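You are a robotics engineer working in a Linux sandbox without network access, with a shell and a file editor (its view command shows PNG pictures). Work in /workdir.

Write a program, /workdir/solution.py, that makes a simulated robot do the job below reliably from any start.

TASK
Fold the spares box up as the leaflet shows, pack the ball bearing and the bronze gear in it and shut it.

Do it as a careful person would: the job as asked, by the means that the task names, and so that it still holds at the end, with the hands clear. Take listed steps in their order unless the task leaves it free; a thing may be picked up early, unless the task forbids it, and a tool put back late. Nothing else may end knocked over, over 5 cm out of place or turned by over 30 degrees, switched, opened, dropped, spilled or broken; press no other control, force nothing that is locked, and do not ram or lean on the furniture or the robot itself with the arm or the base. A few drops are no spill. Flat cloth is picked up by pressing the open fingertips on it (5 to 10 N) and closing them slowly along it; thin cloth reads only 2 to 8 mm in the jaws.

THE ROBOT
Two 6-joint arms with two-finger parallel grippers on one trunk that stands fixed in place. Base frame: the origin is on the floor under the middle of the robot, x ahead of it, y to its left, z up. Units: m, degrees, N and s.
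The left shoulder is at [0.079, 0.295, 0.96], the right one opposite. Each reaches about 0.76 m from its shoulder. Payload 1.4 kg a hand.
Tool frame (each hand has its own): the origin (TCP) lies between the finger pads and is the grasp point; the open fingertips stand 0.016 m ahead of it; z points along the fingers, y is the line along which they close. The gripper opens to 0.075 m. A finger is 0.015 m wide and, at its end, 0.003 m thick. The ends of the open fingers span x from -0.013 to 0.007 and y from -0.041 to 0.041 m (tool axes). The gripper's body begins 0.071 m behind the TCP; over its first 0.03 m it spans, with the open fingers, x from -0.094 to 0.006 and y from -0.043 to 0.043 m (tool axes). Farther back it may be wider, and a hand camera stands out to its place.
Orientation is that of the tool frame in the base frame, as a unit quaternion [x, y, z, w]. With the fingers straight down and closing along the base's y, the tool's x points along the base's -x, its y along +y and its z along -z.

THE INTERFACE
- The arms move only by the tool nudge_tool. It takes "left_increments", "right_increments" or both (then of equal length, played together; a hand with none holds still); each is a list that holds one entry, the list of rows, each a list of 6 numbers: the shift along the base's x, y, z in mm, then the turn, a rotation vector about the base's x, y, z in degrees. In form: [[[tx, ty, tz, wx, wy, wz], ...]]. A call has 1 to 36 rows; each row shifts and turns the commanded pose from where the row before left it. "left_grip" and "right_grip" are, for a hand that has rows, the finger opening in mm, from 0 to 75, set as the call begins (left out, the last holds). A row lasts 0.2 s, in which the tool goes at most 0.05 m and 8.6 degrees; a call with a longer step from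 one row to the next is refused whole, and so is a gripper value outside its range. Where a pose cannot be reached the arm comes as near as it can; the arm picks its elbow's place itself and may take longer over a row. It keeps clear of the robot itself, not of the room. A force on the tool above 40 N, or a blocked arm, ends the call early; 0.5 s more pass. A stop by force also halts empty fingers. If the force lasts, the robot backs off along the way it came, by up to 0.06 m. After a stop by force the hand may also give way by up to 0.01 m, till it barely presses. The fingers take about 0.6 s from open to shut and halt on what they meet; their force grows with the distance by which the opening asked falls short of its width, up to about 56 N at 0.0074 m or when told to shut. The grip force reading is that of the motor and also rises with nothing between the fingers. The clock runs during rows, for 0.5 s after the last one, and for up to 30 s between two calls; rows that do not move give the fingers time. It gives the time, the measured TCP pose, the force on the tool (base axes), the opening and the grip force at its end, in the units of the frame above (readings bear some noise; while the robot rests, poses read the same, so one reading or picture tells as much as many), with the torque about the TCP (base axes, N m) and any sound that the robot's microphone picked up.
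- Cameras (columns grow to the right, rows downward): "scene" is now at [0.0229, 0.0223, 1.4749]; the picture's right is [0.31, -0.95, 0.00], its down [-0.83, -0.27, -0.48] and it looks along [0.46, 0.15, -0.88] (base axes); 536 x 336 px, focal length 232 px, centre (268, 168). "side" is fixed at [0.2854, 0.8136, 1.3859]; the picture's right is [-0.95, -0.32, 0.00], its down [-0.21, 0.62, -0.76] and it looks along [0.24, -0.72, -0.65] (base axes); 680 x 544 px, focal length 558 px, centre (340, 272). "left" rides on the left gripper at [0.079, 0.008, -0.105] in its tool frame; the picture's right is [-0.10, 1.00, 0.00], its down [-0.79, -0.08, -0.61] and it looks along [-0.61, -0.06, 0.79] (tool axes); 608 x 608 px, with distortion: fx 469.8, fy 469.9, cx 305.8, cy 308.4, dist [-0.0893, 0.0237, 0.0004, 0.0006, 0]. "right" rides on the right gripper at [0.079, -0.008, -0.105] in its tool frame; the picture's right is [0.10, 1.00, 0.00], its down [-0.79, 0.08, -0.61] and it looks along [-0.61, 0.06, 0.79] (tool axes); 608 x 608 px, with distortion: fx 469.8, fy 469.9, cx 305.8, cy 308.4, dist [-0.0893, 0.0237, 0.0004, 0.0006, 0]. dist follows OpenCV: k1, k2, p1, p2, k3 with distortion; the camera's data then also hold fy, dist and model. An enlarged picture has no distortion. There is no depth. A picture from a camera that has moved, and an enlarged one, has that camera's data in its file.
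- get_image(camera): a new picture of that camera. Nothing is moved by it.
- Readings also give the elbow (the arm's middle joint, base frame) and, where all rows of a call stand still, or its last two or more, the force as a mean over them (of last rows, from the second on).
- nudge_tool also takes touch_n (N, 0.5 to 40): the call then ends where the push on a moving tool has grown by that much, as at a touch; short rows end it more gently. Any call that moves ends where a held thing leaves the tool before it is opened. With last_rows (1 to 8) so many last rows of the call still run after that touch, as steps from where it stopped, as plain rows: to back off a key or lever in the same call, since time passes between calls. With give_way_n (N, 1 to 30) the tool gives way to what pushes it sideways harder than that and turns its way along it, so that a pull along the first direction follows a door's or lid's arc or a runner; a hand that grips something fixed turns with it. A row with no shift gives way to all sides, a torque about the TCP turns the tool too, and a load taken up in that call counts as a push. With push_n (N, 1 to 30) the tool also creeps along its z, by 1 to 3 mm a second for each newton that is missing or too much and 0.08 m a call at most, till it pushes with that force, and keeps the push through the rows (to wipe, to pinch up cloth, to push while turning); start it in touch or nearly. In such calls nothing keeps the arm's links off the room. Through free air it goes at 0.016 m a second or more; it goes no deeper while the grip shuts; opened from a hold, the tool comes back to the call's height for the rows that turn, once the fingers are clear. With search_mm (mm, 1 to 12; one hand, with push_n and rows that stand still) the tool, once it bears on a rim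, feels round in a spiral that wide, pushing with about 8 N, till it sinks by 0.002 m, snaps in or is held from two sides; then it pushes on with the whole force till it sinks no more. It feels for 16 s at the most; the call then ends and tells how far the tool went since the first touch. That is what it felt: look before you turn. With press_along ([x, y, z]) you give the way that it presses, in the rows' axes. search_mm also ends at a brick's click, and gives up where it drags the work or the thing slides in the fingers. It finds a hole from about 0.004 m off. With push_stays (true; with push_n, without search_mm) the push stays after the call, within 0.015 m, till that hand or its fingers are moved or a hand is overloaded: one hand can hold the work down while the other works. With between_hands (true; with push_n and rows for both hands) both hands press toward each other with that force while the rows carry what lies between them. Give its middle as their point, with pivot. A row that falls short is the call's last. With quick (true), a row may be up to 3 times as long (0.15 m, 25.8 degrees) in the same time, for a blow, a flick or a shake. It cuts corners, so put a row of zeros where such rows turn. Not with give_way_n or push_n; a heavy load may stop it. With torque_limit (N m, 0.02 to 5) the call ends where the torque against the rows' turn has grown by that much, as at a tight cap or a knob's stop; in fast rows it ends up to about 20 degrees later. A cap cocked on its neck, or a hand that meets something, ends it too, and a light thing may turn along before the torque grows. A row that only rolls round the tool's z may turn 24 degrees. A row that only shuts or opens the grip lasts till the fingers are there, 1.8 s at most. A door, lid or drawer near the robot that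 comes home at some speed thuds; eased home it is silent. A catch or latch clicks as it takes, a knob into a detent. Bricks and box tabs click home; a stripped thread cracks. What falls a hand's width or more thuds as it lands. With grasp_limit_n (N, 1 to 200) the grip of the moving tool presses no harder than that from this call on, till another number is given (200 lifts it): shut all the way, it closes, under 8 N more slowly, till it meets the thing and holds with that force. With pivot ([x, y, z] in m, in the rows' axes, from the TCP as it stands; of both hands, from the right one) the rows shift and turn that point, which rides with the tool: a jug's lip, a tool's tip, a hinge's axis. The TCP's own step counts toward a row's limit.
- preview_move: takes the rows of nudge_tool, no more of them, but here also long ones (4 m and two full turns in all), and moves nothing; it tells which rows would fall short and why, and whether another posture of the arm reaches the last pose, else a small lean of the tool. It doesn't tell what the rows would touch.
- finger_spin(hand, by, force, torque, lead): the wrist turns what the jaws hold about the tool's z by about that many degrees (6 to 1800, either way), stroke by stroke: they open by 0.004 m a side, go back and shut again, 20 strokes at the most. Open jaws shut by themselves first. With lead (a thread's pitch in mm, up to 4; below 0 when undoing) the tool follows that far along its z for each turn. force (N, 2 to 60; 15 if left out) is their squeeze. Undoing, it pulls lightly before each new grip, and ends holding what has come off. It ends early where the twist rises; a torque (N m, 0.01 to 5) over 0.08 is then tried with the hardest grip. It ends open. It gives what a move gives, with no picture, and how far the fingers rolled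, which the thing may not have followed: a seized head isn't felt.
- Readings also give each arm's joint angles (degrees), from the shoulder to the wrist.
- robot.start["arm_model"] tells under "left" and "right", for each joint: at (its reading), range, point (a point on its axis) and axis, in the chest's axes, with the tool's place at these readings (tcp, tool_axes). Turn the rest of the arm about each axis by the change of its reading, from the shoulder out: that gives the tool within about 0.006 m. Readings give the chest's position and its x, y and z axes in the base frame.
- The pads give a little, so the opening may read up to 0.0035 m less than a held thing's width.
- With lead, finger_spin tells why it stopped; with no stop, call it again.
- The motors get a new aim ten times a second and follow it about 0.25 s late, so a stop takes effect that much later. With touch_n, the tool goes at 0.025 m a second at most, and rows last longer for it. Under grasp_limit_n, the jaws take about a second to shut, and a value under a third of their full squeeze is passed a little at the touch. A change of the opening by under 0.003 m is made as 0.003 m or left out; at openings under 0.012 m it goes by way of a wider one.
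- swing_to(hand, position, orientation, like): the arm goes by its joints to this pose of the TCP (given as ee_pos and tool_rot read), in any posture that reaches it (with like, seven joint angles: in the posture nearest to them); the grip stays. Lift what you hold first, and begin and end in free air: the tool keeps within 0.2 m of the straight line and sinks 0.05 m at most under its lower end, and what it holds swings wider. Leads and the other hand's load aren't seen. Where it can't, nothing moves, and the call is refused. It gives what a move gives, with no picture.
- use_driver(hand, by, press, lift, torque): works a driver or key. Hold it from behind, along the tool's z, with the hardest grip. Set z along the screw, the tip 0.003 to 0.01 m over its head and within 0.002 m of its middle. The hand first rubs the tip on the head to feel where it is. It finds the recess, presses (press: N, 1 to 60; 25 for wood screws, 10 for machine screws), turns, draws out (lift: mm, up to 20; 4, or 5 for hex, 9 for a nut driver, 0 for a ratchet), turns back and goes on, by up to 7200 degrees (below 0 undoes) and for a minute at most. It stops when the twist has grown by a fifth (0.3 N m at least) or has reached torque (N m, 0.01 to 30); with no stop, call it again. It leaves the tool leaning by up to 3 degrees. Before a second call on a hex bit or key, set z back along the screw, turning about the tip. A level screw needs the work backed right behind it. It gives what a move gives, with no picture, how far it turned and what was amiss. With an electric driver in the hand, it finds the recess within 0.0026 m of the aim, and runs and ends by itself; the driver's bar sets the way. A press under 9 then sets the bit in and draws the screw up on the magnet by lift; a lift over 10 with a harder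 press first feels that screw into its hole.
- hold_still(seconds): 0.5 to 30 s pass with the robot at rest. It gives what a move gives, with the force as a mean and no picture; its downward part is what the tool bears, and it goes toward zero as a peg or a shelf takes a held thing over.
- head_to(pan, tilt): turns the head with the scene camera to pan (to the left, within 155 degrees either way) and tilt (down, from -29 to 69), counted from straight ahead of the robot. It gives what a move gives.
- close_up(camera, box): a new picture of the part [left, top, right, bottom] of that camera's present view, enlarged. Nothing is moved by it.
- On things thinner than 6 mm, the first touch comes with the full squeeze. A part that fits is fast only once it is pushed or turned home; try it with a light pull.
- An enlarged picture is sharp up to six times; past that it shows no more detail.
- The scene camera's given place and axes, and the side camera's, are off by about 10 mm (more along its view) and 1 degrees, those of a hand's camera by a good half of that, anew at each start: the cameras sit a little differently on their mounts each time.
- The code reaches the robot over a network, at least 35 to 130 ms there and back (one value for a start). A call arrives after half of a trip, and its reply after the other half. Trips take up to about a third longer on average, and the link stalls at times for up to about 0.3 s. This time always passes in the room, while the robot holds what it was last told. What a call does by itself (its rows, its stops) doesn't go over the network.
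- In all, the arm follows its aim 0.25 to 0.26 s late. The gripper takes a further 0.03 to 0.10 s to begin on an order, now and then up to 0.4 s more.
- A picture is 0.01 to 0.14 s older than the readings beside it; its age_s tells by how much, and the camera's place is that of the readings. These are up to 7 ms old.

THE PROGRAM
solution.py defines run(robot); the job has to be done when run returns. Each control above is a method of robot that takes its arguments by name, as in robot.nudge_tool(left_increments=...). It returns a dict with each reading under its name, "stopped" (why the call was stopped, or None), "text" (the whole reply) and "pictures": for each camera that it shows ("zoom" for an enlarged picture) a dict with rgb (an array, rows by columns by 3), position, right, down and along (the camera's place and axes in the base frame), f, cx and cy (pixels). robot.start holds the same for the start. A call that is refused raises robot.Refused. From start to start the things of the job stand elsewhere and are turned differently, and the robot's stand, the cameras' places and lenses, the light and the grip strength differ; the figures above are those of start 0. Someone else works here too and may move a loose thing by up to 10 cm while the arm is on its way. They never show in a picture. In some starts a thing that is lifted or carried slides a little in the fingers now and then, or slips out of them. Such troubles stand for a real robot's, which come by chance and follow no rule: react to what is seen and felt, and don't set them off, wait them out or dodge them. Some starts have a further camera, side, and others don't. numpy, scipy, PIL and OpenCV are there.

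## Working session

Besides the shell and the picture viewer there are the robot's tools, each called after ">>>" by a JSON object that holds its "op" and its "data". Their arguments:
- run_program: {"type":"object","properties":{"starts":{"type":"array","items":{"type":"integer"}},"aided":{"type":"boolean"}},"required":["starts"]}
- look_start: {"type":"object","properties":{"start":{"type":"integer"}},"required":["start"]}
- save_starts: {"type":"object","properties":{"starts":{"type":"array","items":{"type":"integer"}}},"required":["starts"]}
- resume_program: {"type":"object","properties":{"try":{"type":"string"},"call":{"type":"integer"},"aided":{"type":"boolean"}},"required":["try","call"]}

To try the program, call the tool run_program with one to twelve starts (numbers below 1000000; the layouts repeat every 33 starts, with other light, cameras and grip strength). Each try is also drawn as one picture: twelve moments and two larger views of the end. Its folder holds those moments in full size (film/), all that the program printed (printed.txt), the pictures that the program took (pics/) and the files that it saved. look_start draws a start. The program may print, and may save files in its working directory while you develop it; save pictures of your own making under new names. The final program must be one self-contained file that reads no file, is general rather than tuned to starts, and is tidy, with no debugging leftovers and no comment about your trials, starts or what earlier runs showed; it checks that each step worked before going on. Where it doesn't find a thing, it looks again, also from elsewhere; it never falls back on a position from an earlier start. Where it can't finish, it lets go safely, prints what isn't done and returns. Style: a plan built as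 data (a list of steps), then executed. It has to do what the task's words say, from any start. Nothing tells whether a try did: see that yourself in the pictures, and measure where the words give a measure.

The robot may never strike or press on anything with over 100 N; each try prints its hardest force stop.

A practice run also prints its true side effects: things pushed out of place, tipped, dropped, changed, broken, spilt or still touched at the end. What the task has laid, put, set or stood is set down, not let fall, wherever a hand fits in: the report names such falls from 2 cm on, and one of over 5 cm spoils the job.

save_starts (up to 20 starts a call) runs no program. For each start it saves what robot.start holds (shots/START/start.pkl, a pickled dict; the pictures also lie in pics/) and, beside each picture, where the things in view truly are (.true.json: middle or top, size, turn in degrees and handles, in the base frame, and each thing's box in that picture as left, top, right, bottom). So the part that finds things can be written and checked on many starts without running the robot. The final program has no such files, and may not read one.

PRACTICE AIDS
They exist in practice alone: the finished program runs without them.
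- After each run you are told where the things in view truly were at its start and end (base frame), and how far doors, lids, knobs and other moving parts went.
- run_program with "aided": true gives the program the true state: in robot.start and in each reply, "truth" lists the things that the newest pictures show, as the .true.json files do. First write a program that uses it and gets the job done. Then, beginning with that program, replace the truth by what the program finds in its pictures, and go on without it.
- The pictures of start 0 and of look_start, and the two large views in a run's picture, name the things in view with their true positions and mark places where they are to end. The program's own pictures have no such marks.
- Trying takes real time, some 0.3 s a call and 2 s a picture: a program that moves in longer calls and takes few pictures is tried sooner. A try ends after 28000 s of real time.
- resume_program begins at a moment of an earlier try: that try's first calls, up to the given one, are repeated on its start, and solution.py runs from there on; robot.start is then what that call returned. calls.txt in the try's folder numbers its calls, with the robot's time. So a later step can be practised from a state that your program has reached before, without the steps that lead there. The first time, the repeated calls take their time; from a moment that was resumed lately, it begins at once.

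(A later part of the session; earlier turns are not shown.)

```bash
cd /workdir; cat dev/a_head.py dev/b_arm.py dev/d_rig.py dev/e_box.py
```

```text
import numpy as np
import cv2
from scipy.optimize import least_squares
from scipy.spatial.transform import Rotation

# Lengths are in mm and angles in degrees. The world frame is the base frame with z = 0 on the table.
TABLE = 740.0
EX, EY, EZ = np.eye(3)
HANDS = ("left", "right")


class Failed(Exception):
    """A step could not be done."""


def vec(*v):
    return np.array(v, float)


def vecs(*parts):
    """Vectors from their parts, which may be arrays."""
    return np.stack(np.broadcast_arrays(*parts), -1).astype(float)


def norm(v):
    return np.sqrt(dot(v, v))


def unit(v):
    return v / norm(v)[..., None]


def dot(a, b):
    return (a * b).sum(-1)


def turned(R, v):
    return (R @ v[..., None])[..., 0]


def inverse(R):
    return np.swapaxes(R, -1, -2)


def rot(v):
    """Rotation matrices of rotation vectors."""
    v = np.radians(v)
    return Rotation.from_rotvec(v.reshape(-1, 3)).as_matrix().reshape(*v.shape, 3)


def rotvec(R):
    return np.degrees(Rotation.from_matrix(R.reshape(-1, 3, 3)).as_rotvec()).reshape(R.shape[:-1])


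def rot_z(a):
    return rot(vecs(0, 0, a))


def sind(a):
    return np.sin(np.radians(a))


def cosd(a):
    return np.cos(np.radians(a))


def wrap(a):
    return (a + 180) % 360 - 180


def to_world(p):
    return np.asarray(p, float) * 1000 - TABLE * EZ


def cross(a, b):
    return a[..., [1, 2, 0]] * b[..., [2, 0, 1]] - a[..., [2, 0, 1]] * b[..., [1, 2, 0]]


# ---------------------------------------------------------------- arms

JOINTS = [0, 1, 3, 4, 5, 6]
TIP = vec(0, 0, 16)                    # middle of the fingertips, in the tool frame
WRIST = vec(-44, 0, -182.3)            # where the last two joints' axes meet, from the fingertips
WRIST_LINK = 74.0
MOST_LAG = 95                          # a command much farther from the tool counts as a blocked arm
SENSE = {"left": vec(-1, 1, 1, 1, 1, -1), "right": vec(1, 1, 1, 1, -1, 1)}
MASSES = vec(0, 1.3, 1.0, 0.45, 0.4, 0.7)
# Balls (x, y, z, radius) that stand for the hand's body and camera in the tool's axes, and for the wrist in its own.
BODY_BALLS = np.array([(x, way * y, z, r) for way in (-1, 1) for x, y, z, r in
                       ((-95, 24, -83, 10), (0, 26, -78, 8), (-74, 40, -106, 8), (-20, 40, -106, 8))]
                      + [(-20, 0, -50, 12), (-44, 0, -105, 36), (-44, 0, -160, 28), (87, 0, -137, 14), (44, 0, -132, 9)], float)
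WRIST_BALLS = np.array([(-8, 0, -8, 30), (25, 0, 0, 29), (73, 0, 3, 31), (68, 0, -23, 32), (4, 0, -65, 49)], float)
FOREARM_BALLS = np.array([(55, 26), (148, 27), (225, 45)], float)
RADII = np.r_[BODY_BALLS[:, 3], WRIST_BALLS[:, 3], FOREARM_BALLS[:, 1]]
STIFFNESS = vec(80, 80, 80, 10, 10, 10) * np.pi / 180 * 1000     # N mm per degree
SAG = vec(0, -0.15, -0.2, -0.05, -0.05, -0.08)                    # middle of the band in which friction holds a joint
FRICTION = vec(0.58, 0.48, 0.45, 0.8, 0.93, 0.8)                  # half its width, which grows with the joint's load
FRICTION_PER_LOAD = vec(0, 0.115, 0.1, 0, 0, 0)
LINK_FLEX = 0.1                                                   # share of a joint's yielding that its link adds
PLAY = vec(0.16, 0.04, 0, 0.05, 0.1, 0.12)                        # how far a link trails its motor
# Error model: joint offsets, joint flex under weight, shift and tilt of the shoulder, shift and tilt of the camera.
ERROR_MEAN = np.r_[[0] * 6, 0, 0, 0.1, 0.6, 1.0, 0.5, 0, 0, 0, 0, -1.2, 0, [0] * 6]
ERROR_SIGMA = np.r_[1, 1, 1, 1.5, 2, 2, 0.01, 0.1, 0.2, 0.4, 0.4, 0.5, 12, 12, 6, 0.4, 0.4, 1.5, 5, 5, 5, 0.7, 0.7, 0.7]


class Arm:
    """Kinematics of one arm, the errors of its readings, and the state of its command."""

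    def __init__(self, start, side):
        model = start["arm_model"][side]
        chest = to_world(start["chest position"])
        self.side = side
        self.q0 = np.array(model["at"])[JOINTS]
        self.limits = np.array(model["range"])[JOINTS]
        self.points = np.array(model["point"])[JOINTS] * 1000 + chest
        self.axes = unit(np.array(model["axis"])[JOINTS])
        self.R0 = Rotation.from_matrix(np.array(model["tool_axes"]).T).as_matrix()
        self.tip0 = np.array(model["tcp"]) * 1000 + chest + self.R0 @ TIP
        view = View(start["pictures"][side])
        self.camera = self.R0.T @ (view.p - to_world(start[side + "_ee_pos"])) - TIP, self.R0.T @ view.R
        self.error = ERROR_MEAN.copy()
        self.sightings = []
        self.tips_seen = None
        self.sag = SAG.copy()
        self.slack = np.zeros(6)
        self.q = self.q0.copy()
        self.read(start)
        self.command = self.q.copy()
        self.wanted = self.q.copy()
        self.offset = np.zeros(6)
        self.trim = np.zeros(6)
        self.give = np.zeros(6)
        self.goal = None
        self.opening = self.gap

    def read(self, reply):
        R = Rotation.from_quat(reply[self.side + "_tool_rot"]).as_matrix()
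        self.q = self.invert(self.chain, to_world(reply[self.side + "_ee_pos"]) + R @ TIP, R)[0] - PLAY * self.slack
        self.gap = reply[self.side + "_finger_gap"] * 1000
        self.squeeze = reply[self.side + "_grip_force"]
        self.force = np.array(reply[self.side + "_wrist_force"])

    def chain(self, q):
        """Fingertip place, tool axes, joint axes and joint places for the joint angles q."""
        turns = rot(self.axes * (q - self.q0)[..., None])
        R, t = np.eye(3), np.zeros(3)
        axes, points = np.empty((2, *q.shape, 3))
        for i in range(6):
            axes[..., i, :], points[..., i, :] = R @ self.axes[i], R @ self.points[i] + t
            R = R @ turns[..., i, :, :]
            t = points[..., i, :] - R @ self.points[i]
        return R @ self.tip0 + t, R @ self.R0, axes, points

    def weight_torque(self, q):
        p, R, axes, points = self.chain(q)
        centres = (points + np.roll(points, -1, -2)) / 2
        centres[..., 4, :], centres[..., 5, :] = points[..., 5, :], p + R @ [-35, 0, -100]
        beyond = np.triu(np.ones((6, 6))) * MASSES
        return dot(cross(beyond @ centres - beyond.sum(1)[:, None] * points, -0.00981 * EZ), axes)

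    def true_chain(self, q, error=None, torque=None):
        """As chain, but where the arm truly is when it reads q."""
        e = self.error if error is None else error
        torque = self.weight_torque(q) if torque is None else torque
        p, R, axes, points = self.chain(q + e[:6] + e[6:12] * torque)
        tilt, foot = rot(e[15:18]), self.points[0]
        return ((p - foot) @ tilt.T + foot + e[12:15], tilt @ R, axes @ tilt.T,
                (points - foot) @ tilt.T + foot + e[12:15])

    def pose(self):
        return self.true_chain(self.q)[:2]

    def plane_angles(self, p, R):
        """Joint angles in closed form, but for their zeros. Places in the arm's plane are complex: up + i out."""
        shoulder = self.points[1] - self.points[0]
        upper, fore = norm(np.diff(self.points[1:4], axis=0))
        wrist, fingers = p + R @ WRIST - self.points[0], R[..., 2]
        out = unit(wrist * [1, 1, 0])
        across = cross(EZ, out)
        pitch = np.arctan2(-dot(fingers, out), -fingers[..., 2]) + np.pi
        span = (wrist[..., 2] - shoulder[2] + 1j * (dot(wrist, out) - norm(shoulder[:2]))
                - WRIST_LINK * np.exp(1j * pitch))
        bend = np.arccos(np.clip((abs(span) ** 2 - upper ** 2 - fore ** 2) / (2 * upper * fore), -1, 1))
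        lift = np.angle(span) - np.angle(upper + fore * np.exp(1j * bend))
        pin = cross(across, fingers)
        return np.degrees(vecs(np.arctan2(out[..., 1], out[..., 0]), lift, bend, pitch - lift - bend,
                               np.arcsin(dot(fingers, across)), np.arctan2(-dot(pin, R[..., 1]), dot(pin, R[..., 0]))))

    def invert(self, chain, p, R, rounds=4):
        zeros = self.q0 - SENSE[self.side] * self.plane_angles(self.tip0, self.R0)
        aim_p, aim_R = p, R
        for _ in range(rounds):
            q = zeros + SENSE[self.side] * self.plane_angles(aim_p, aim_R)
            pq, Rq = chain(q)[:2]
            aim_p, aim_R = aim_p + p - pq, R @ inverse(Rq) @ aim_R
        return q, norm(p - pq)

    def margin(self, q):
        """How far a posture is from the joints' limits and from the stretched arm."""
        return np.minimum(np.minimum(q - self.limits[:, 0], self.limits[:, 1] - q).min(-1), q[..., 2] - 22)

    def solve(self, p, R, rounds=4):
        """Joint readings at which the hand truly has this pose."""
        return self.invert(self.true_chain, p, R, rounds)[0]

    def yielding(self, q, load):
        """How far the joints give way under a load (force, torque)."""
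        p, _, axes, points = self.chain(q)
        return (dot(cross(axes, p[..., None, :] - points), load[..., None, :3])
                + dot(axes, load[..., None, 3:])) / STIFFNESS

    def lag(self, q, ahead):
        """How far from the tool's centre a command lies that is so far ahead of the joints."""
        (p0, R0), (p1, R1) = self.chain(q)[:2], self.chain(q + ahead)[:2]
        return norm(p1 - p0 - (R1 - R0) @ TIP)

    def balls(self, q):
        """Centres of the balls that stand for the hand's body, its camera, the wrist and the forearm."""
        p, R, _, points = self.chain(q)
        wrist, bend, elbow = p + R @ WRIST, points[..., 3, :], points[..., 2, :]
        across, link = unit(cross(EZ, wrist - self.points[0])), unit(wrist - bend)
        return np.concatenate([p[..., None, :] + BODY_BALLS[:, :3] @ inverse(R),
                               wrist[..., None, :] + WRIST_BALLS[:, :3] @ np.stack([cross(link, across), across, link], -2),
                               bend[..., None, :] + FOREARM_BALLS[:, :1] * unit(elbow - bend)[..., None, :]], -2)

    def mount(self, error=None):
        e = self.error if error is None else error
        return self.camera[0] + e[18:21], rot(e[21:24]) @ self.camera[1]

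    def camera_pose(self, q, error=None, torque=None):
        p, R = self.true_chain(q, error, torque)[:2]
        offset, turn = self.mount(error)
        return p + R @ offset, R @ turn

    def joints_of(self, view):
        """The joint readings that belong to a picture of this arm's camera."""
        R = view.R @ self.camera[1].T
        return self.invert(self.chain, view.p - R @ self.camera[0], R)[0] - PLAY * self.slack

    def calibrate(self):
        """Fit the error model to the camera poses and fingertips seen so far."""
        torques = [self.weight_torque(q) for q, *_ in self.sightings]
        lever = self.camera[1].T @ -self.camera[0]

        def misses(e):
            out = [(e - ERROR_MEAN) / ERROR_SIGMA]
            for (q, p, R, weight), torque in zip(self.sightings, torques):
                pc, Rc = self.camera_pose(q, e, torque)
                out.append(weight @ np.r_[R.T @ (pc + Rc @ lever - p) - lever, rotvec(R.T @ Rc)])
            if self.tips_seen is not None:
                view, corners, pixels = self.tips_seen
                offset, turn = self.mount(e)
                out.append((view.pixels((corners - offset) @ turn) - pixels).ravel() / 0.6)
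            return np.concatenate(out)

        self.error = least_squares(misses, self.error, x_scale=ERROR_SIGMA, loss="soft_l1", f_scale=2.5, max_nfev=8).x

    def friction(self, q):
        return FRICTION + FRICTION_PER_LOAD * np.abs(self.weight_torque(q))

    def aim(self, q, load):
        """The command that brings the joints on to q through their friction and exerts a load (force, torque)."""
        give = self.yielding(q, load)
        step = q - self.wanted + LINK_FLEX * (give - self.give)
        share = 1 - np.exp(-np.abs(step) / (0.08 if load[2] > -8 else 0.3))
        self.offset += (self.sag + np.sign(step) * self.friction(q) - self.offset) * share
        self.slack += (np.sign(step) - self.slack) * share
        self.wanted, self.give = q, give
        ahead = self.offset + self.trim + give
        return q + ahead * min(1, MOST_LAG / (self.lag(q, ahead) + 1))

    def learn_sag(self):
        """After a free move: learn from how far the moving joints stayed behind their command."""
        self.offset = self.command - self.q
        surprise = self.offset - self.sag - np.sign(self.slack) * self.friction(self.q)
        self.sag += 0.12 * np.clip(surprise, -0.5, 0.5) * (np.abs(self.slack) > 0.95)
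        self.wanted = self.q.copy()

    def correct(self, q):
        """The command that takes up the last small way to q."""
        p, _, axes, points = self.chain(q)
        step = q - self.q
        way = np.sign(step) * (np.linalg.norm(cross(axes, p - points), axis=1) * np.radians(np.abs(step)) > 0.35)
        edge = self.sag + way * (self.friction(q) - 0.08)
        self.offset = self.command - self.q
        self.offset = np.where((edge - self.offset) * way > 0, edge, self.offset)
        self.slack = np.where(way != 0, way, self.slack)
        self.wanted = q
        return self.q + step * np.abs(way) + self.offset

    def row_to(self, command):
        (p0, R0), (p1, R1) = self.chain(self.command)[:2], self.chain(command)[:2]
        self.command = command
        return np.r_[p1 - R1 @ TIP - p0 + R0 @ TIP, rotvec(R1 @ R0.T)]


# ---------------------------------------------------------------- motion

NO_LOAD = np.zeros(6)
EASE = vec(0.35, 0.1, 0.02, 0)         # what is left of a move's last step after each of its closing rows


def push(force, offset=np.zeros(3)):
    """The load of a force that acts at this offset from the middle of the fingertips."""
    force, offset = np.broadcast_arrays(force, offset)
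    return np.concatenate([force, cross(offset, force)], -1)


def hand_axes(fingers, x):
    """Tool axes with the fingers along one direction and the camera's side toward another."""
    z = unit(fingers)
    x = unit(x - z * dot(z, x)[..., None])
    return np.stack(np.broadcast_arrays(x, cross(z, x), z), -1)


def down(heading, lean=(0, 0, 0)):
    """Fingers down, their broad back toward this heading; lean is the angle and way by which the wrist leans over."""
    return rot(np.cross(EZ, lean)) @ rot_z(heading) @ np.diag([-1.0, 1, -1])


class Rig:
    """Moves the hands along true poses, and takes pictures."""

    def __init__(self, robot):
        self.robot = robot
        self.arms = {side: Arm(robot.start, side) for side in HANDS}
        self.scene = View(robot.start["pictures"]["scene"])
        self.heard = []

    def send(self, commands, grips=None, **options):
        """Play joint commands, given for each hand as lists of equal length."""
        for side, gap in (grips or {}).items():
            self.arms[side].opening = gap
        rows = {side: [] for side in commands}
        for step in zip(*commands.values()):
            starts = [self.arms[side].command for side in commands]
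            whole = np.array([self.arms[side].row_to(q) for side, q in zip(commands, step)])
            parts = int(max(np.linalg.norm(whole[:, :3], axis=1).max() / 45, np.linalg.norm(whole[:, 3:], axis=1).max() / 8)) + 1
            for side, q0, q1 in zip(commands, starts, step):
                self.arms[side].command = q0
                rows[side] += [self.arms[side].row_to(q0 + (q1 - q0) * (i + 1) / parts).tolist() for i in range(parts)]
        for first in range(0, len(rows[side]), 36):
            call = {side + "_increments": [part[first:first + 36]] for side, part in rows.items()}
            call.update({side + "_grip": float(gap) for side, gap in (grips or {}).items()})
            reply = self.robot.nudge_tool(**call, **options)
            self.note(reply)
            for side in commands:
                arm = self.arms[side]; (pc, Rc), (pm, Rm) = arm.chain(arm.command)[:2], arm.chain(arm.q)[:2]
                if DEBUG > 1 and norm(pc - pm) > 40: log('      lag', self.robot.n, side, pc - Rc @ TIP - pm + Rm @ TIP, '%.0f mm %.1f deg' % (norm(pc - Rc @ TIP - pm + Rm @ TIP), norm(rotvec(Rc @ Rm.T))), arm.command - arm.q, arm.force, len(rows[side]))
            short = [line for line in reply["text"].split("\n") if "out of reach" in line]
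            if reply["stopped"] or short:
                for side in commands:
                    arm = self.arms[side]
                    arm.command, arm.wanted, arm.offset, arm.goal = arm.q.copy(), arm.q.copy(), np.zeros(6), None
                raise Failed("a move was stopped: " + str(reply["stopped"] or short[0]))

    def note(self, reply):
        for arm in self.arms.values():
            arm.read(reply)
        self.reply = reply

    def move(self, paths, speed=150, grips=None, rest=0, **options):
        """Lead hands through waypoints (place, axes[, force]) together, at this speed in mm/s."""
        commands = {side: [] for side in paths}
        now = {side: self.arms[side].goal or (*self.arms[side].pose(), NO_LOAD) for side in paths}
        steps = {side: [] for side in paths}
        legs = list(zip(*paths.values()))
        for ways in legs:
            last = ways is legs[-1]
            ways = {side: (*way, NO_LOAD)[:3] for side, way in zip(paths, ways)}
            turns = {side: rotvec(ways[side][1] @ now[side][1].T) for side in paths}
            count = 1 + int(max(max(np.linalg.norm(ways[side][0] - now[side][0]) / (0.2 * speed),
                                    np.linalg.norm(turns[side]) / 7,
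                                    np.linalg.norm((ways[side][2] - now[side][2])[:3]) / 4) for side in paths))
            for side in paths:
                (p0, R0, f0), (p1, _, f1) = now[side], ways[side]
                for t in np.r_[np.arange(1, count), count - (EASE if last else EASE[-1:])] / count:
                    q = self.arms[side].solve(p0 + t * (p1 - p0), rot(t * turns[side]) @ R0)
                    if self.arms[side].margin(q) < 1.5:
                        raise Failed(f"the {side} hand cannot reach {np.round(p1)} {np.round(q)}")
                    steps[side].append((q, f0 + t * (f1 - f0)))
            now = ways
        for side in paths:
            arm = self.arms[side]
            commands[side] = [arm.aim(q, force) for q, force in steps[side]]
            commands[side] += commands[side][-1:] * rest
            arm.goal = now[side]
        self.send(commands, grips, **options)

    def settle(self, *sides, within=1.2):
        """Correct hands that are in free air till they read at their goals."""
        for side in sides:
            self.arms[side].learn_sag()
        for _ in range(6):
            commands = {}
            for side in sides:
                arm = self.arms[side]
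                if np.linalg.norm(arm.pose()[0] - arm.goal[0]) > within:
                    q0, q1 = arm.command, arm.correct(arm.solve(*arm.goal[:2]))
                    commands[side] = [q0 + (q1 - q0) * t for t in (0.75, 0.93, 1)]
            if not commands:
                break
            self.send(commands)
        for side in sides:
            arm = self.arms[side]
            arm.wanted, arm.offset = arm.q.copy(), arm.command - arm.q

    def go(self, side, *ways, speed=150, grip=None, within=None, rest=0, **options):
        self.move({side: list(ways)}, speed, None if grip is None else {side: grip}, rest, **options)
        if within:
            self.settle(side, within=within)

    def follow(self, side, ways, speed=60, most=8, **options):
        """Lead a hand against a resistance, pushing harder where it stays behind, by up to about this many newtons."""
        arm = self.arms[side]
        for way in ways:
            self.go(side, way, speed=speed, **options)
            arm.trim = arm.trim + 0.8 * (arm.wanted - arm.q)
            arm.trim *= min(1, 5 * most / norm(arm.chain(arm.q + arm.trim)[0] - arm.chain(arm.q)[0]))

    def travel(self, goals, grips=None):
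        """Take hands through free air to these postures, all joints turning evenly."""
        starts = {side: self.arms[side].wanted for side in goals}
        count = 3 + int(max(np.abs(goals[side] - starts[side]).max() for side in goals) / 6)
        commands = {}
        for side, q in goals.items():
            arm = self.arms[side]
            arm.trim, arm.goal = np.zeros(6), (*arm.true_chain(q)[:2], NO_LOAD)
            commands[side] = [arm.aim(starts[side] + t * (q - starts[side]), NO_LOAD)
                              for t in np.r_[np.arange(1, count), count - EASE] / count]
        self.send(commands, grips)

    def grip(self, side, gap, rows=3, **options):
        self.send({side: [self.arms[side].command] * rows}, {side: gap}, **options)

    def hand_view(self, side):
        """A picture of a hand's camera, placed where the camera truly is."""
        arm = self.arms[side]
        view = View(self.robot.get_image(camera=side)["pictures"][side])
        view.q = arm.joints_of(view)
        view.p, view.R = arm.camera_pose(view.q)
        return view

    def sight(self, side, view, points, ways):
        """Learn the arm's errors from a picture of a known outline."""
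        arm = self.arms[side]
        spread = locate_camera(view, points, ways, arm.camera[1].T @ -arm.camera[0])
        if spread is None:
            return False
        spread = 4 * spread + np.diag([0.7 ** 2] * 3 + [0.2 ** 2] * 3)
        arm.sightings.append((view.q, view.p, view.R, np.linalg.cholesky(np.linalg.inv(spread)).T))
        return True

    def sight_fingertips(self, side, views):
        arm = self.arms[side]
        corners = np.array([[6, way * (arm.gap / 2 + 1.4), 0] for way in (-1, 1)])
        offset, turn = arm.mount()
        pixels = find_fingertips(views, views[0].pixels((corners - offset) @ turn))
        if pixels is not None:
            arm.tips_seen = views[0], corners, pixels
        return pixels is not None


# ---------------------------------------------------------------- the box

def mirrored(half):
    return half + [(-x, y) for x, y in half[::-1]]


# Panels of the flat blank: parent, a point on the crease, the direction away from the crease, and the outline.
PANELS = {
    "base": (None, (0, 0), (1, 0), mirrored([(76.4, -76.5), (76.4, 76.6)])),
    "front wall": ("base", (0, -76.5), (0, -1), mirrored([(78, -76.5), (78, -121.6)])),
    "wall top": ("front wall", (0, -121.6), (0, -1), mirrored([(73.5, -121.6), (73.5, -128.3)])),
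    "inner wall": ("wall top", (0, -128.3), (0, -1), mirrored(
        [(73.2, -128.3), (70.6, -170.2), (60, -170.2), (57, -173.2), (27, -173.2), (24, -170.2)])),
    "back wall": ("base", (0, 76.6), (0, 1), mirrored([(76, 76.6), (76, 121.6)])),
    "lid": ("back wall", (0, 121.6), (0, 1), mirrored([(72, 121.6), (72, 264.5)])),
    "lid flap": ("lid", (0, 264.5), (0, 1), mirrored([(66, 264.5), (55.1, 299)])),
}
for hand, way in (("right", 1), ("left", -1)):
    for name, parent, crease, out, shape in (
            ("side", "base", (76.4, 0), (1, 0), [(76.4, -73.2), (121.3, -73.2), (121.3, 73.2), (76.4, 73.2)]),
            ("front ear", hand + " side", (99.6, -73.2), (0, -1),
             [(79.9, -73.2), (79.9, -130.8), (109.5, -130.8), (119.3, -111), (119.3, -73.2)]),
            ("back ear", hand + " side", (99.6, 73.2), (0, 1),
             [(79.9, 73.2), (79.9, 124.9), (109.3, 124.9), (119.3, 104.9), (119.3, 73.2)]),
            ("lid wing", "lid", (72, 192), (1, 0),
             [(72, 127.6), (81.1, 130.1), (90.1, 137.8), (99.2, 150.4), (108.4, 168), (108.4, 242.7), (72, 256.2)])):
        PANELS[hand + " " + name] = (parent, (way * crease[0], crease[1]), (way * out[0], out[1]),
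                                     [(way * x, y) for x, y in shape])


class Box:
    """Where the box lies, and how far each crease is folded."""

    def __init__(self, centre, yaw, angles=None):
        self.centre, self.yaw = vec(centre[0], centre[1], 0), yaw
        self.angles = {name: 0.0 for name in PANELS} | (angles or {})

    def folded(self, angles):
        return Box(self.centre, self.yaw, self.angles | angles)

    def frame(self, name):
        """R, t that take a panel's points from the flat blank to the world."""
        parent, crease, out, _ = PANELS[name]
        if parent is None:
            return rot_z(self.yaw), self.centre
        R, t = self.frame(parent)
        turn, pivot = rot(self.angles[name] * vec(out[1], -out[0], 0)), vec(*crease, CARD / 2)
        return R @ turn, t + R @ (pivot - turn @ pivot)

    def at(self, name, *p):
        R, t = self.frame(name)
        return R @ vec(*p) + t

    def crease(self, name):
        """Origin and axes of a crease: away from it in the parent's plane, along it, and out of the parent's inner face."""
        parent, crease, out, _ = PANELS[name]
        R, t = self.frame(parent)
        return R @ vec(*crease, CARD / 2) + t, R @ np.array([[out[0], -out[1], 0], [out[1], out[0], 0], [0, 0, 1.0]])

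    def panel(self, name):
        """Origin and axes of a panel: away from its crease, along it, and out of its inner face."""
        origin, axes = self.crease(name)
        return origin, axes @ rot(-self.angles[name] * EY)

    def raised_points(self, names):
        """Points all over those of these panels that stand off the table."""
        points = [np.zeros((0, 3))]
        for name in names:
            R, t = self.frame(name)
            points.append(SURFACES[name] @ R.T + t)
        points = np.concatenate(points)
        return points[points[:, 2] > 2 * CARD]


def surface_points(outline, step=9):
    corners = np.array(outline, float)
    rim = [a + t * (b - a) for a, b in zip(corners, np.roll(corners, -1, 0))
           for t in np.linspace(0, 1, 1 + int(norm(b - a) / 6), endpoint=False)]
    low, high = corners.min(0), corners.max(0)
    inner = [(x, y) for x in np.arange(low[0] + step, high[0], 1.5 * step) for y in np.arange(low[1] + step, high[1], 1.5 * step)
             if cv2.pointPolygonTest(corners.astype(np.float32), (x, y), True) > 4]
    return np.array([(x, y, CARD / 2) for x, y in rim + inner])


def extent(name):
    """A panel's length from its crease, and its two ends along the crease."""
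    _, crease, out, outline = PANELS[name]
    corners = np.array(outline) - crease
    along = corners @ [-out[1], out[0]]
    return (corners @ out).max(), along.min(), along.max()


SURFACES = {name: surface_points(panel[3]) for name, panel in PANELS.items()}
```

```bash
cd /workdir; cat dev/f_plan.py dev/x_dbg.py dev/h8.py
```

```text
# ---------------------------------------------------------------- choosing how to hold the hands

# A finger by height over its tip: where its sloping edge lies along the tool's x, and how thick it is.
FIN_HEIGHT, FIN_EDGE, FIN_THICK = np.array([(0, -5.5, 2.5), (16, -20, 6), (26, -30, 8), (36, -40, 12), (56, -62, 21), (71, -95, 27)]).T
FIN_FRONT = 6.5
PARKED = {"left": (vec(290, 330, 190), down(0, (-20, 0, 0))), "right": (vec(290, -330, 190), down(0, (-20, 0, 0)))}
HOLDS = np.array([down(heading, lean * vec(cosd(way), sind(way), 0)) for heading in range(0, 360, 15)
                  for lean in (0, 12, 24, 36, 48) for way in range(0, 360, 30) if lean or not way])


def finger_points(gap=0, step=2):
    """Points along the fingers' edges, from the middle of the fingertips in the tool's axes."""
    h = np.r_[0:30:step, 30:71:5]
    edge, thick = np.interp(h, FIN_HEIGHT, FIN_EDGE), np.interp(h, FIN_HEIGHT, FIN_THICK)
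    return np.concatenate([vecs(x, way * (gap / 2 + thick), -h) for x in (FIN_FRONT, edge) for way in (-1, 1)])


def lowest(R, gap=0):
    """The hand's lowest point, from the middle of the fingertips."""
    points = finger_points(gap) @ inverse(R)
    weight = np.exp(points[..., 2].min(-1, keepdims=True) - points[..., 2]) ** 3
    return (points * weight[..., None]).sum(-2) / weight.sum(-1)[..., None]


def finger_distance(X, gap):
    x, y, h = X[..., 0], np.abs(X[..., 1]) - gap / 2, -X[..., 2]
    return np.max([x - FIN_FRONT, 0.74 * (np.interp(h, FIN_HEIGHT, FIN_EDGE) - x),
                   y - np.interp(h, FIN_HEIGHT, FIN_THICK), -y, -h, h - 71], 0)


def body_distance(X):
    return (np.abs(X - [-45, 0, -98]) - [53, 44, 27]).max(-1)


def distances(a, b):
    a, b = a.astype(np.float32), b.astype(np.float32)
    return np.sqrt(np.maximum(dot(a, a)[..., None] + dot(b, b) - 2 * a @ b.T, 0))


class Ways:
    """Possible paths of one hand, rated: 1 is ample room everywhere, below 0 won't do.

    A path begins and ends in free air. p, R and load run over the paths and their waypoints; gaps and boxes give
    the opening and the box's state at each waypoint; the fingers may touch the panels named in touched."""

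    def __init__(self, arm, room, p, R, load, gaps, boxes, touched, merit=1, keep=150):
        count, length = p.shape[:2]
        R, load = np.broadcast_to(R, (count, length, 3, 3)), np.broadcast_to(load, (count, length, 6))
        gaps, merit = np.broadcast_to(gaps, length), np.broadcast_to(merit, count)
        index = np.flatnonzero(merit > 0)
        index = index[arm.margin(arm.solve(p[index, length // 2], R[index, length // 2], 1)) > 0]
        q = arm.solve(p[index], R[index], 2)
        forced = q + arm.yielding(q, load[index])
        marks = [merit[index], (np.minimum(arm.margin(q), arm.margin(forced)).min(1) - 4) / 14,
                 (MOST_LAG - arm.lag(q, forced - q).max(1)) / 15]
        best = np.argsort(-np.min(marks, 0))[:8 * keep]
        best = best[np.min(marks, 0)[best] > -0.3]
        index, q, forced, marks = index[best], q[best], forced[best], [mark[best] for mark in marks]
        park = arm.solve(*PARKED[arm.side])
        entry = [park + t * (q[:, 0] - park) for t in (0.4, 0.6, 0.8)]
        leaving = [park + t * (q[:, -1] - park) for t in (0.8, 0.6, 0.4)]
        stages = ([(posture, gaps[0], boxes[0], ()) for posture in entry]
                  + [(q[:, k], gaps[k], boxes[k], touched if 0 < k < length - 1 else ()) for k in range(length)]
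                  + [(posture, gaps[-1], boxes[-1], ()) for posture in leaving])
        marks.append(np.min([self.clearance(arm, room, *stage) for stage in stages], 0))
        marks = np.minimum(marks, 1.3)
        score = marks.min(0) + 0.1 * marks.mean(0) - 0.1
        best = np.argsort(-score)[:keep]
        self.side, self.index, self.score, self.marks = arm.side, index[best], score[best], marks.T[best]
        self.p, self.R, self.load = p[self.index], R[self.index], load[self.index]
        self.balls = arm.balls(np.concatenate([q, forced[:, 1:-1], np.stack(entry[1:] + leaving[:2], 1)], 1)[best])

    @staticmethod
    def clearance(arm, room, q, gap, box, touched):
        p, R = arm.true_chain(q)[:2]
        balls = arm.balls(q) + (p - arm.chain(q)[0])[:, None]
        fingers = finger_points(gap)
        marks = [((balls[..., 2] - RADII).min(1) - 6) / 12, (room(balls) - RADII).min(1) / 20,
                 (p[:, 2] + (R[:, 2] @ fingers[fingers[:, 2] < -20].T).min(1) - 4) / 6]
        for names, finger_room in (([n for n in PANELS if n not in touched], 2.5), (touched, -20)):
            points = box.raised_points(names)
            if len(points) and len(p):
                X = (points - p[:, None]).astype(np.float32) @ R.astype(np.float32)
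                marks += [(finger_distance(X, gap).min(1) - finger_room) / 6, (body_distance(X).min(1) - 4) / 10,
                          ((distances(balls[:, 10:], points).min(2) - RADII[10:]).min(1) - 8) / 15]
        return np.min(marks, 0)

    def path(self, i):
        return list(zip(self.p[i], self.R[i], self.load[i]))


def best_pair(holder, worker):
    """The best paths of a hand that holds still and one that works: their rating and their numbers."""
    best = -9, 0, 0
    for i in range(len(holder.score)):
        rest = np.flatnonzero(worker.score > best[0])
        if holder.score[i] <= best[0] or not len(rest):
            break
        length = holder.p.shape[1]
        still = holder.balls[i, [length - 2, 2 * length - 3]].reshape(-1, 3)
        room = distances(worker.balls[rest], still) - np.tile(RADII, 2).astype(np.float32)
        room = ((room.min(3) - RADII).min((1, 2)) - 8) / 20
        score = np.minimum(np.minimum(room, worker.score[rest]), holder.score[i])
        if score.max() > best[0]:
            best = score.max(), i, rest[score.argmax()]
    return best


import pickle, copy, os
np.set_printoptions(precision=1, suppress=True, linewidth=200)
LOG=open('log.txt','w')
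def log(*a): print(*a,file=LOG,flush=True)
LOC={'spares box':(0,0),'spares box lid':(0,193.2),'spares box inner wall':(0,-150.8),'spares box front wall':(0,-99.1),'spares box back wall':(0,99.2),'spares box lid flap':(0,282.5),'spares box left side':(-99.2,0),'spares box right side':(99.2,0),'spares box wall top':(0,-125.1),'spares box left back ear':(-99,98.7),'spares box right back ear':(99,98.7),'spares box left front ear':(-99,-101.7),'spares box right front ear':(99,-101.7),'spares box left lid wing':(-89,196.2),'spares box right lid wing':(89,196.2)}
def truth_flat(truth):
    T={t['name']:t for t in truth}
    A=np.array([complex(*LOC[k]) for k in LOC if k in T]); B=np.array([complex(*T[k]['centre'][:2]) for k in LOC if k in T])*1000
    yaw=np.angle(((B-B.mean())*np.conj(A-A.mean())).sum()); c=B.mean()-A.mean()*np.exp(1j*yaw)
    return vec(c.real,c.imag,0),np.degrees(yaw)
SHORT={'right side':'RS','left side':'LS','right back ear':'RBE','left back ear':'LBE','right front ear':'RFE','left front ear':'LFE','front wall':'FW','wall top':'TOP','inner wall':'IW','back wall':'BW','lid':'LID','lid flap':'FLAP','right lid wing':'RW','left lid wing':'LW'}
class Spy:
    """wraps robot: counts calls, keeps truth"""
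    def __init__(s,robot,n=0): s.r=robot; s.start=robot.start; s.n=n; s.T={}; s.take(robot.start)
    def take(s,r):
        s.fresh=set()
        for t in r.get('truth') or []: s.T[t['name']]=t; s.fresh.add(t['name'])
        if 'clock' in r: s.clock=r['clock']
        for l in r['text'].split('\n'):
            if any(w in l.lower() for w in('sound','heard','click','thud','microph')): log('   ##',l)
    def __getattr__(s,name):
        def f(**kw):
            r=getattr(s.r,name)(**kw); s.n+=1; s.take(r)
            if r.get('stopped'): log('   ## STOPPED',r['stopped'])
            return r
        return f
    def state(s):
        o=[]
        b=s.T.get('spares box')
        if b: o.append('box %s %s%s%s'%(to_world(b['centre']).round().astype(int).tolist(),b['yaw'],' tilt %s'%b['tilt'] if b['tilt'] else '','' if 'spares box' in s.fresh else '?'))
        for k,v in SHORT.items():
            t=s.T.get('spares box '+k)
            if t and abs(t['now'])>0.5: o.append('%s %.0f%s'%(v,t['now'],'' if 'spares box '+k in s.fresh else '?'))
        return ' '.join(o)
def say(rig,tag,*sides,frame=None):
    o=[]
    for h in sides:
        a=rig.arms[h]; p,R=a.pose(); e=p-a.goal[0] if a.goal else p*0
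        if frame is not None: p=frame[1].T@(p-frame[0]); e=frame[1].T@e
        o.append('%s p%s e%s F%s g%.1f'%(h[0].upper(),p,e,a.force,a.gap))
    log('%3d %5.1f'%(rig.robot.n,rig.robot.clock),tag,*o,rig.robot.state())
def shot(rig,name,P=None,half=150,cam='side'):
    if P is None: p=rig.robot.get_image(camera=cam)['pictures'][cam]
    else:
        v=rig.side if cam=='side' else rig.scene
        u,w=v.project(P); H,W=v.rgb.shape[:2]; hw=half*v.f[0]/((P-v.p)@v.R[:,2]); hh=hw*H/W
        u=np.clip(u,hw,W-hw); w=np.clip(w,hh,H-hh)
        p=rig.robot.close_up(camera=cam,box=[int(u-hw),int(w-hh),int(u+hw),int(w+hh)])['pictures']['zoom']
    cv2.imwrite(name+'.png',np.asarray(p['rgb'])[:,:,::-1]); return p
def save(obj,rig,name):
    r=rig.robot; rig.robot=None
    def strip(o): return o
    import io
    class P(pickle.Pickler):
        def reducer_override(s,o):
            if type(o).__name__ in CLASSES and not isinstance(o,type): return (list,(),None,iter(['@',type(o).__name__,o.__dict__]))
            return NotImplemented
    with open(name+'.pkl','wb') as f: P(f).dump((obj,r.n,r.T))
    rig.robot=r; log('== saved',name,'at call',r.n)
CLASSES=('Arm','View','Rig','Box','Job')
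def load(path,robot):
    obj,n,T=pickle.load(open(path,'rb')); memo={}
    def fix(o):
        if isinstance(o,list) and len(o)==3 and isinstance(o[0],str) and o[0]=='@':
            if id(o) not in memo:
                c=globals()[o[1]]; x=c.__new__(c); memo[id(o)]=x; x.__dict__.update(fix(o[2]))
            return memo[id(o)]
        if isinstance(o,dict): return {k:fix(v) for k,v in o.items()}
        if isinstance(o,list): return [fix(v) for v in o]
        if isinstance(o,tuple): return tuple(fix(v) for v in o)
        return o
    spy=Spy(robot,n); spy.T={**T,**spy.T}
    return fix(obj),spy
def truth_box(spy,old=None):
    """Box from the newest truth"""
    T=spy.T; ang={k:T['spares box '+k]['now'] for k in PANELS if 'spares box '+k in T}
    b=Box((0,0),0,ang); A=[];B=[]
    for k in PANELS:
        n='spares box'+('' if k=='base' else ' '+k)
        if n in spy.fresh:
            x,y=LOC[n]; p=b.at(k,x,y,1.5); A.append(complex(*p[:2])); B.append(complex(*T[n]['centre'][:2])*1000)
    A=np.array(A);B=np.array(B)
    if len(A)<4: return old
    yaw=np.angle(((B-B.mean())*np.conj(A-A.mean())).sum()); c=B.mean()-A.mean()*np.exp(1j*yaw)
    return Box((c.real,c.imag),np.degrees(yaw),ang)
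class Lab:
    def __init__(s,robot,path):
        s.rig,s.robot=load('/workdir/runs/'+path+'.pkl',robot); s.rig.robot=s.robot; s.k=0
        for a in s.rig.arms.values():
            if a.goal and len(a.goal[2])==3: a.goal=(*a.goal[:2],push(a.goal[2]))
            if not hasattr(a,'trim'): a.trim=np.zeros(6)
            if not hasattr(a,'give'): a.give=np.zeros(6)
            if a.tips_seen: a.tips_seen[0].rgb=a.tips_seen[0].smooth=None
        s.box=getattr(s.rig,'box',None) or Box(s.rig.c,s.rig.yaw)
    def B(s,*p): return s.box.at('base',*p)
    def D(s,*p): return rot_z(s.box.yaw)@vec(*p)
    def look(s,tag,*h,cam='side',at=(0,0,30),half=190,update=False):
        if cam in('side','scene'): shot(s.rig,'h%02d'%s.k,s.B(*at),half,cam)
        else: cv2.imwrite('h%02d.png'%s.k,np.asarray(s.robot.get_image(camera=cam)['pictures'][cam]['rgb'])[:,:,::-1])
        say(s.rig,'h%02d '%s.k+tag,*h,frame=(s.box.centre,rot_z(s.box.yaw))); s.k+=1
        if update: s.box=truth_box(s.robot,s.box)
    def save(s,name): s.rig.box=s.box; save(s.rig,s.rig,name)
    def resync(s,n):
        """use an older pickle at a later call: put the commands at known places"""
        s.robot.n=n; r=s.robot.hold_still(seconds=0.5); s.rig.note(r)
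        for h,a in s.rig.arms.items():
            p=np.array(r[h+'_ee_pos'])+[0,0,0.005]; r2=s.robot.swing_to(hand=h,position=p.tolist(),orientation=list(r[h+'_tool_rot'])); s.rig.note(r2)
            R=Rotation.from_quat(r[h+'_tool_rot']).as_matrix()
            a.command=a.invert(a.chain,to_world(p)+R@TIP,R)[0]; a.wanted=a.q.copy(); a.offset=a.command-a.q; a.goal=None
        s.robot.get_image(camera='side'); s.box=truth_box(s.robot,s.box)
def tipforce(arm):
    """force at the tips from joint deflection, assuming a point contact"""
    p,R,axes,points=arm.chain(arm.q); J=cross(axes,p-points); w=1/(STIFFNESS*arm.friction(arm.q))
    return np.linalg.lstsq(J*w[:,None],(arm.command-arm.q-arm.sag)*STIFFNESS*w,rcond=None)[0]
def desc(path):
    p,R=path[len(path)//2][:2]; z=-R[:,2]
    return 'hd%4.0f lean%3.0f az%4.0f'%(np.degrees(np.arctan2(-R[1,0],-R[0,0])),leaning(R),np.degrees(np.arctan2(z[1],z[0])))
def lab(robot,path):
    L=Lab(robot,path); H=Hands(L.rig,L.box); H.spy=lambda tag,*h: L.look(tag,*h)
    def see(tag):
        L.robot.get_image(camera='scene'); f=set(L.robot.fresh)
        for cam in ('side','left','right'):
            if sum('spares box '+k in f for k in SHORT)<14 and cam in L.robot.start.get('pictures',{cam:0})|{'side':0,'left':0,'right':0}: L.robot.get_image(camera=cam); f|=L.robot.fresh
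        L.robot.fresh=f; L.box=H.box=truth_box(L.robot,L.box); log(L.robot.n,'%.0f'%L.robot.clock,tag,L.robot.state())
    H.see=see
    return L,H,see
DEBUG=0
DEBUG=1
def run(robot):
    L,H,see=lab(robot,'054_start6/rs')
    see('start')
    try:
        H.carry(['left side','right side'],(410,130),20); see('carried')
        for n in('left side','right side'): H.twist(n,(148,142,136,130)); see('twisted')
        H.carry(['left side','right side'],(420,60),10); see('carried')
        L.save('sides')
        for n in('left front ear','right front ear','left back ear','right back ear'): H.fold_ear(n,130); see('ear')
        L.save('ears'); L.look('p')
    except Exception as e:
        import traceback; log('FAILED',traceback.format_exc()[-600:]); L.look('f')
```

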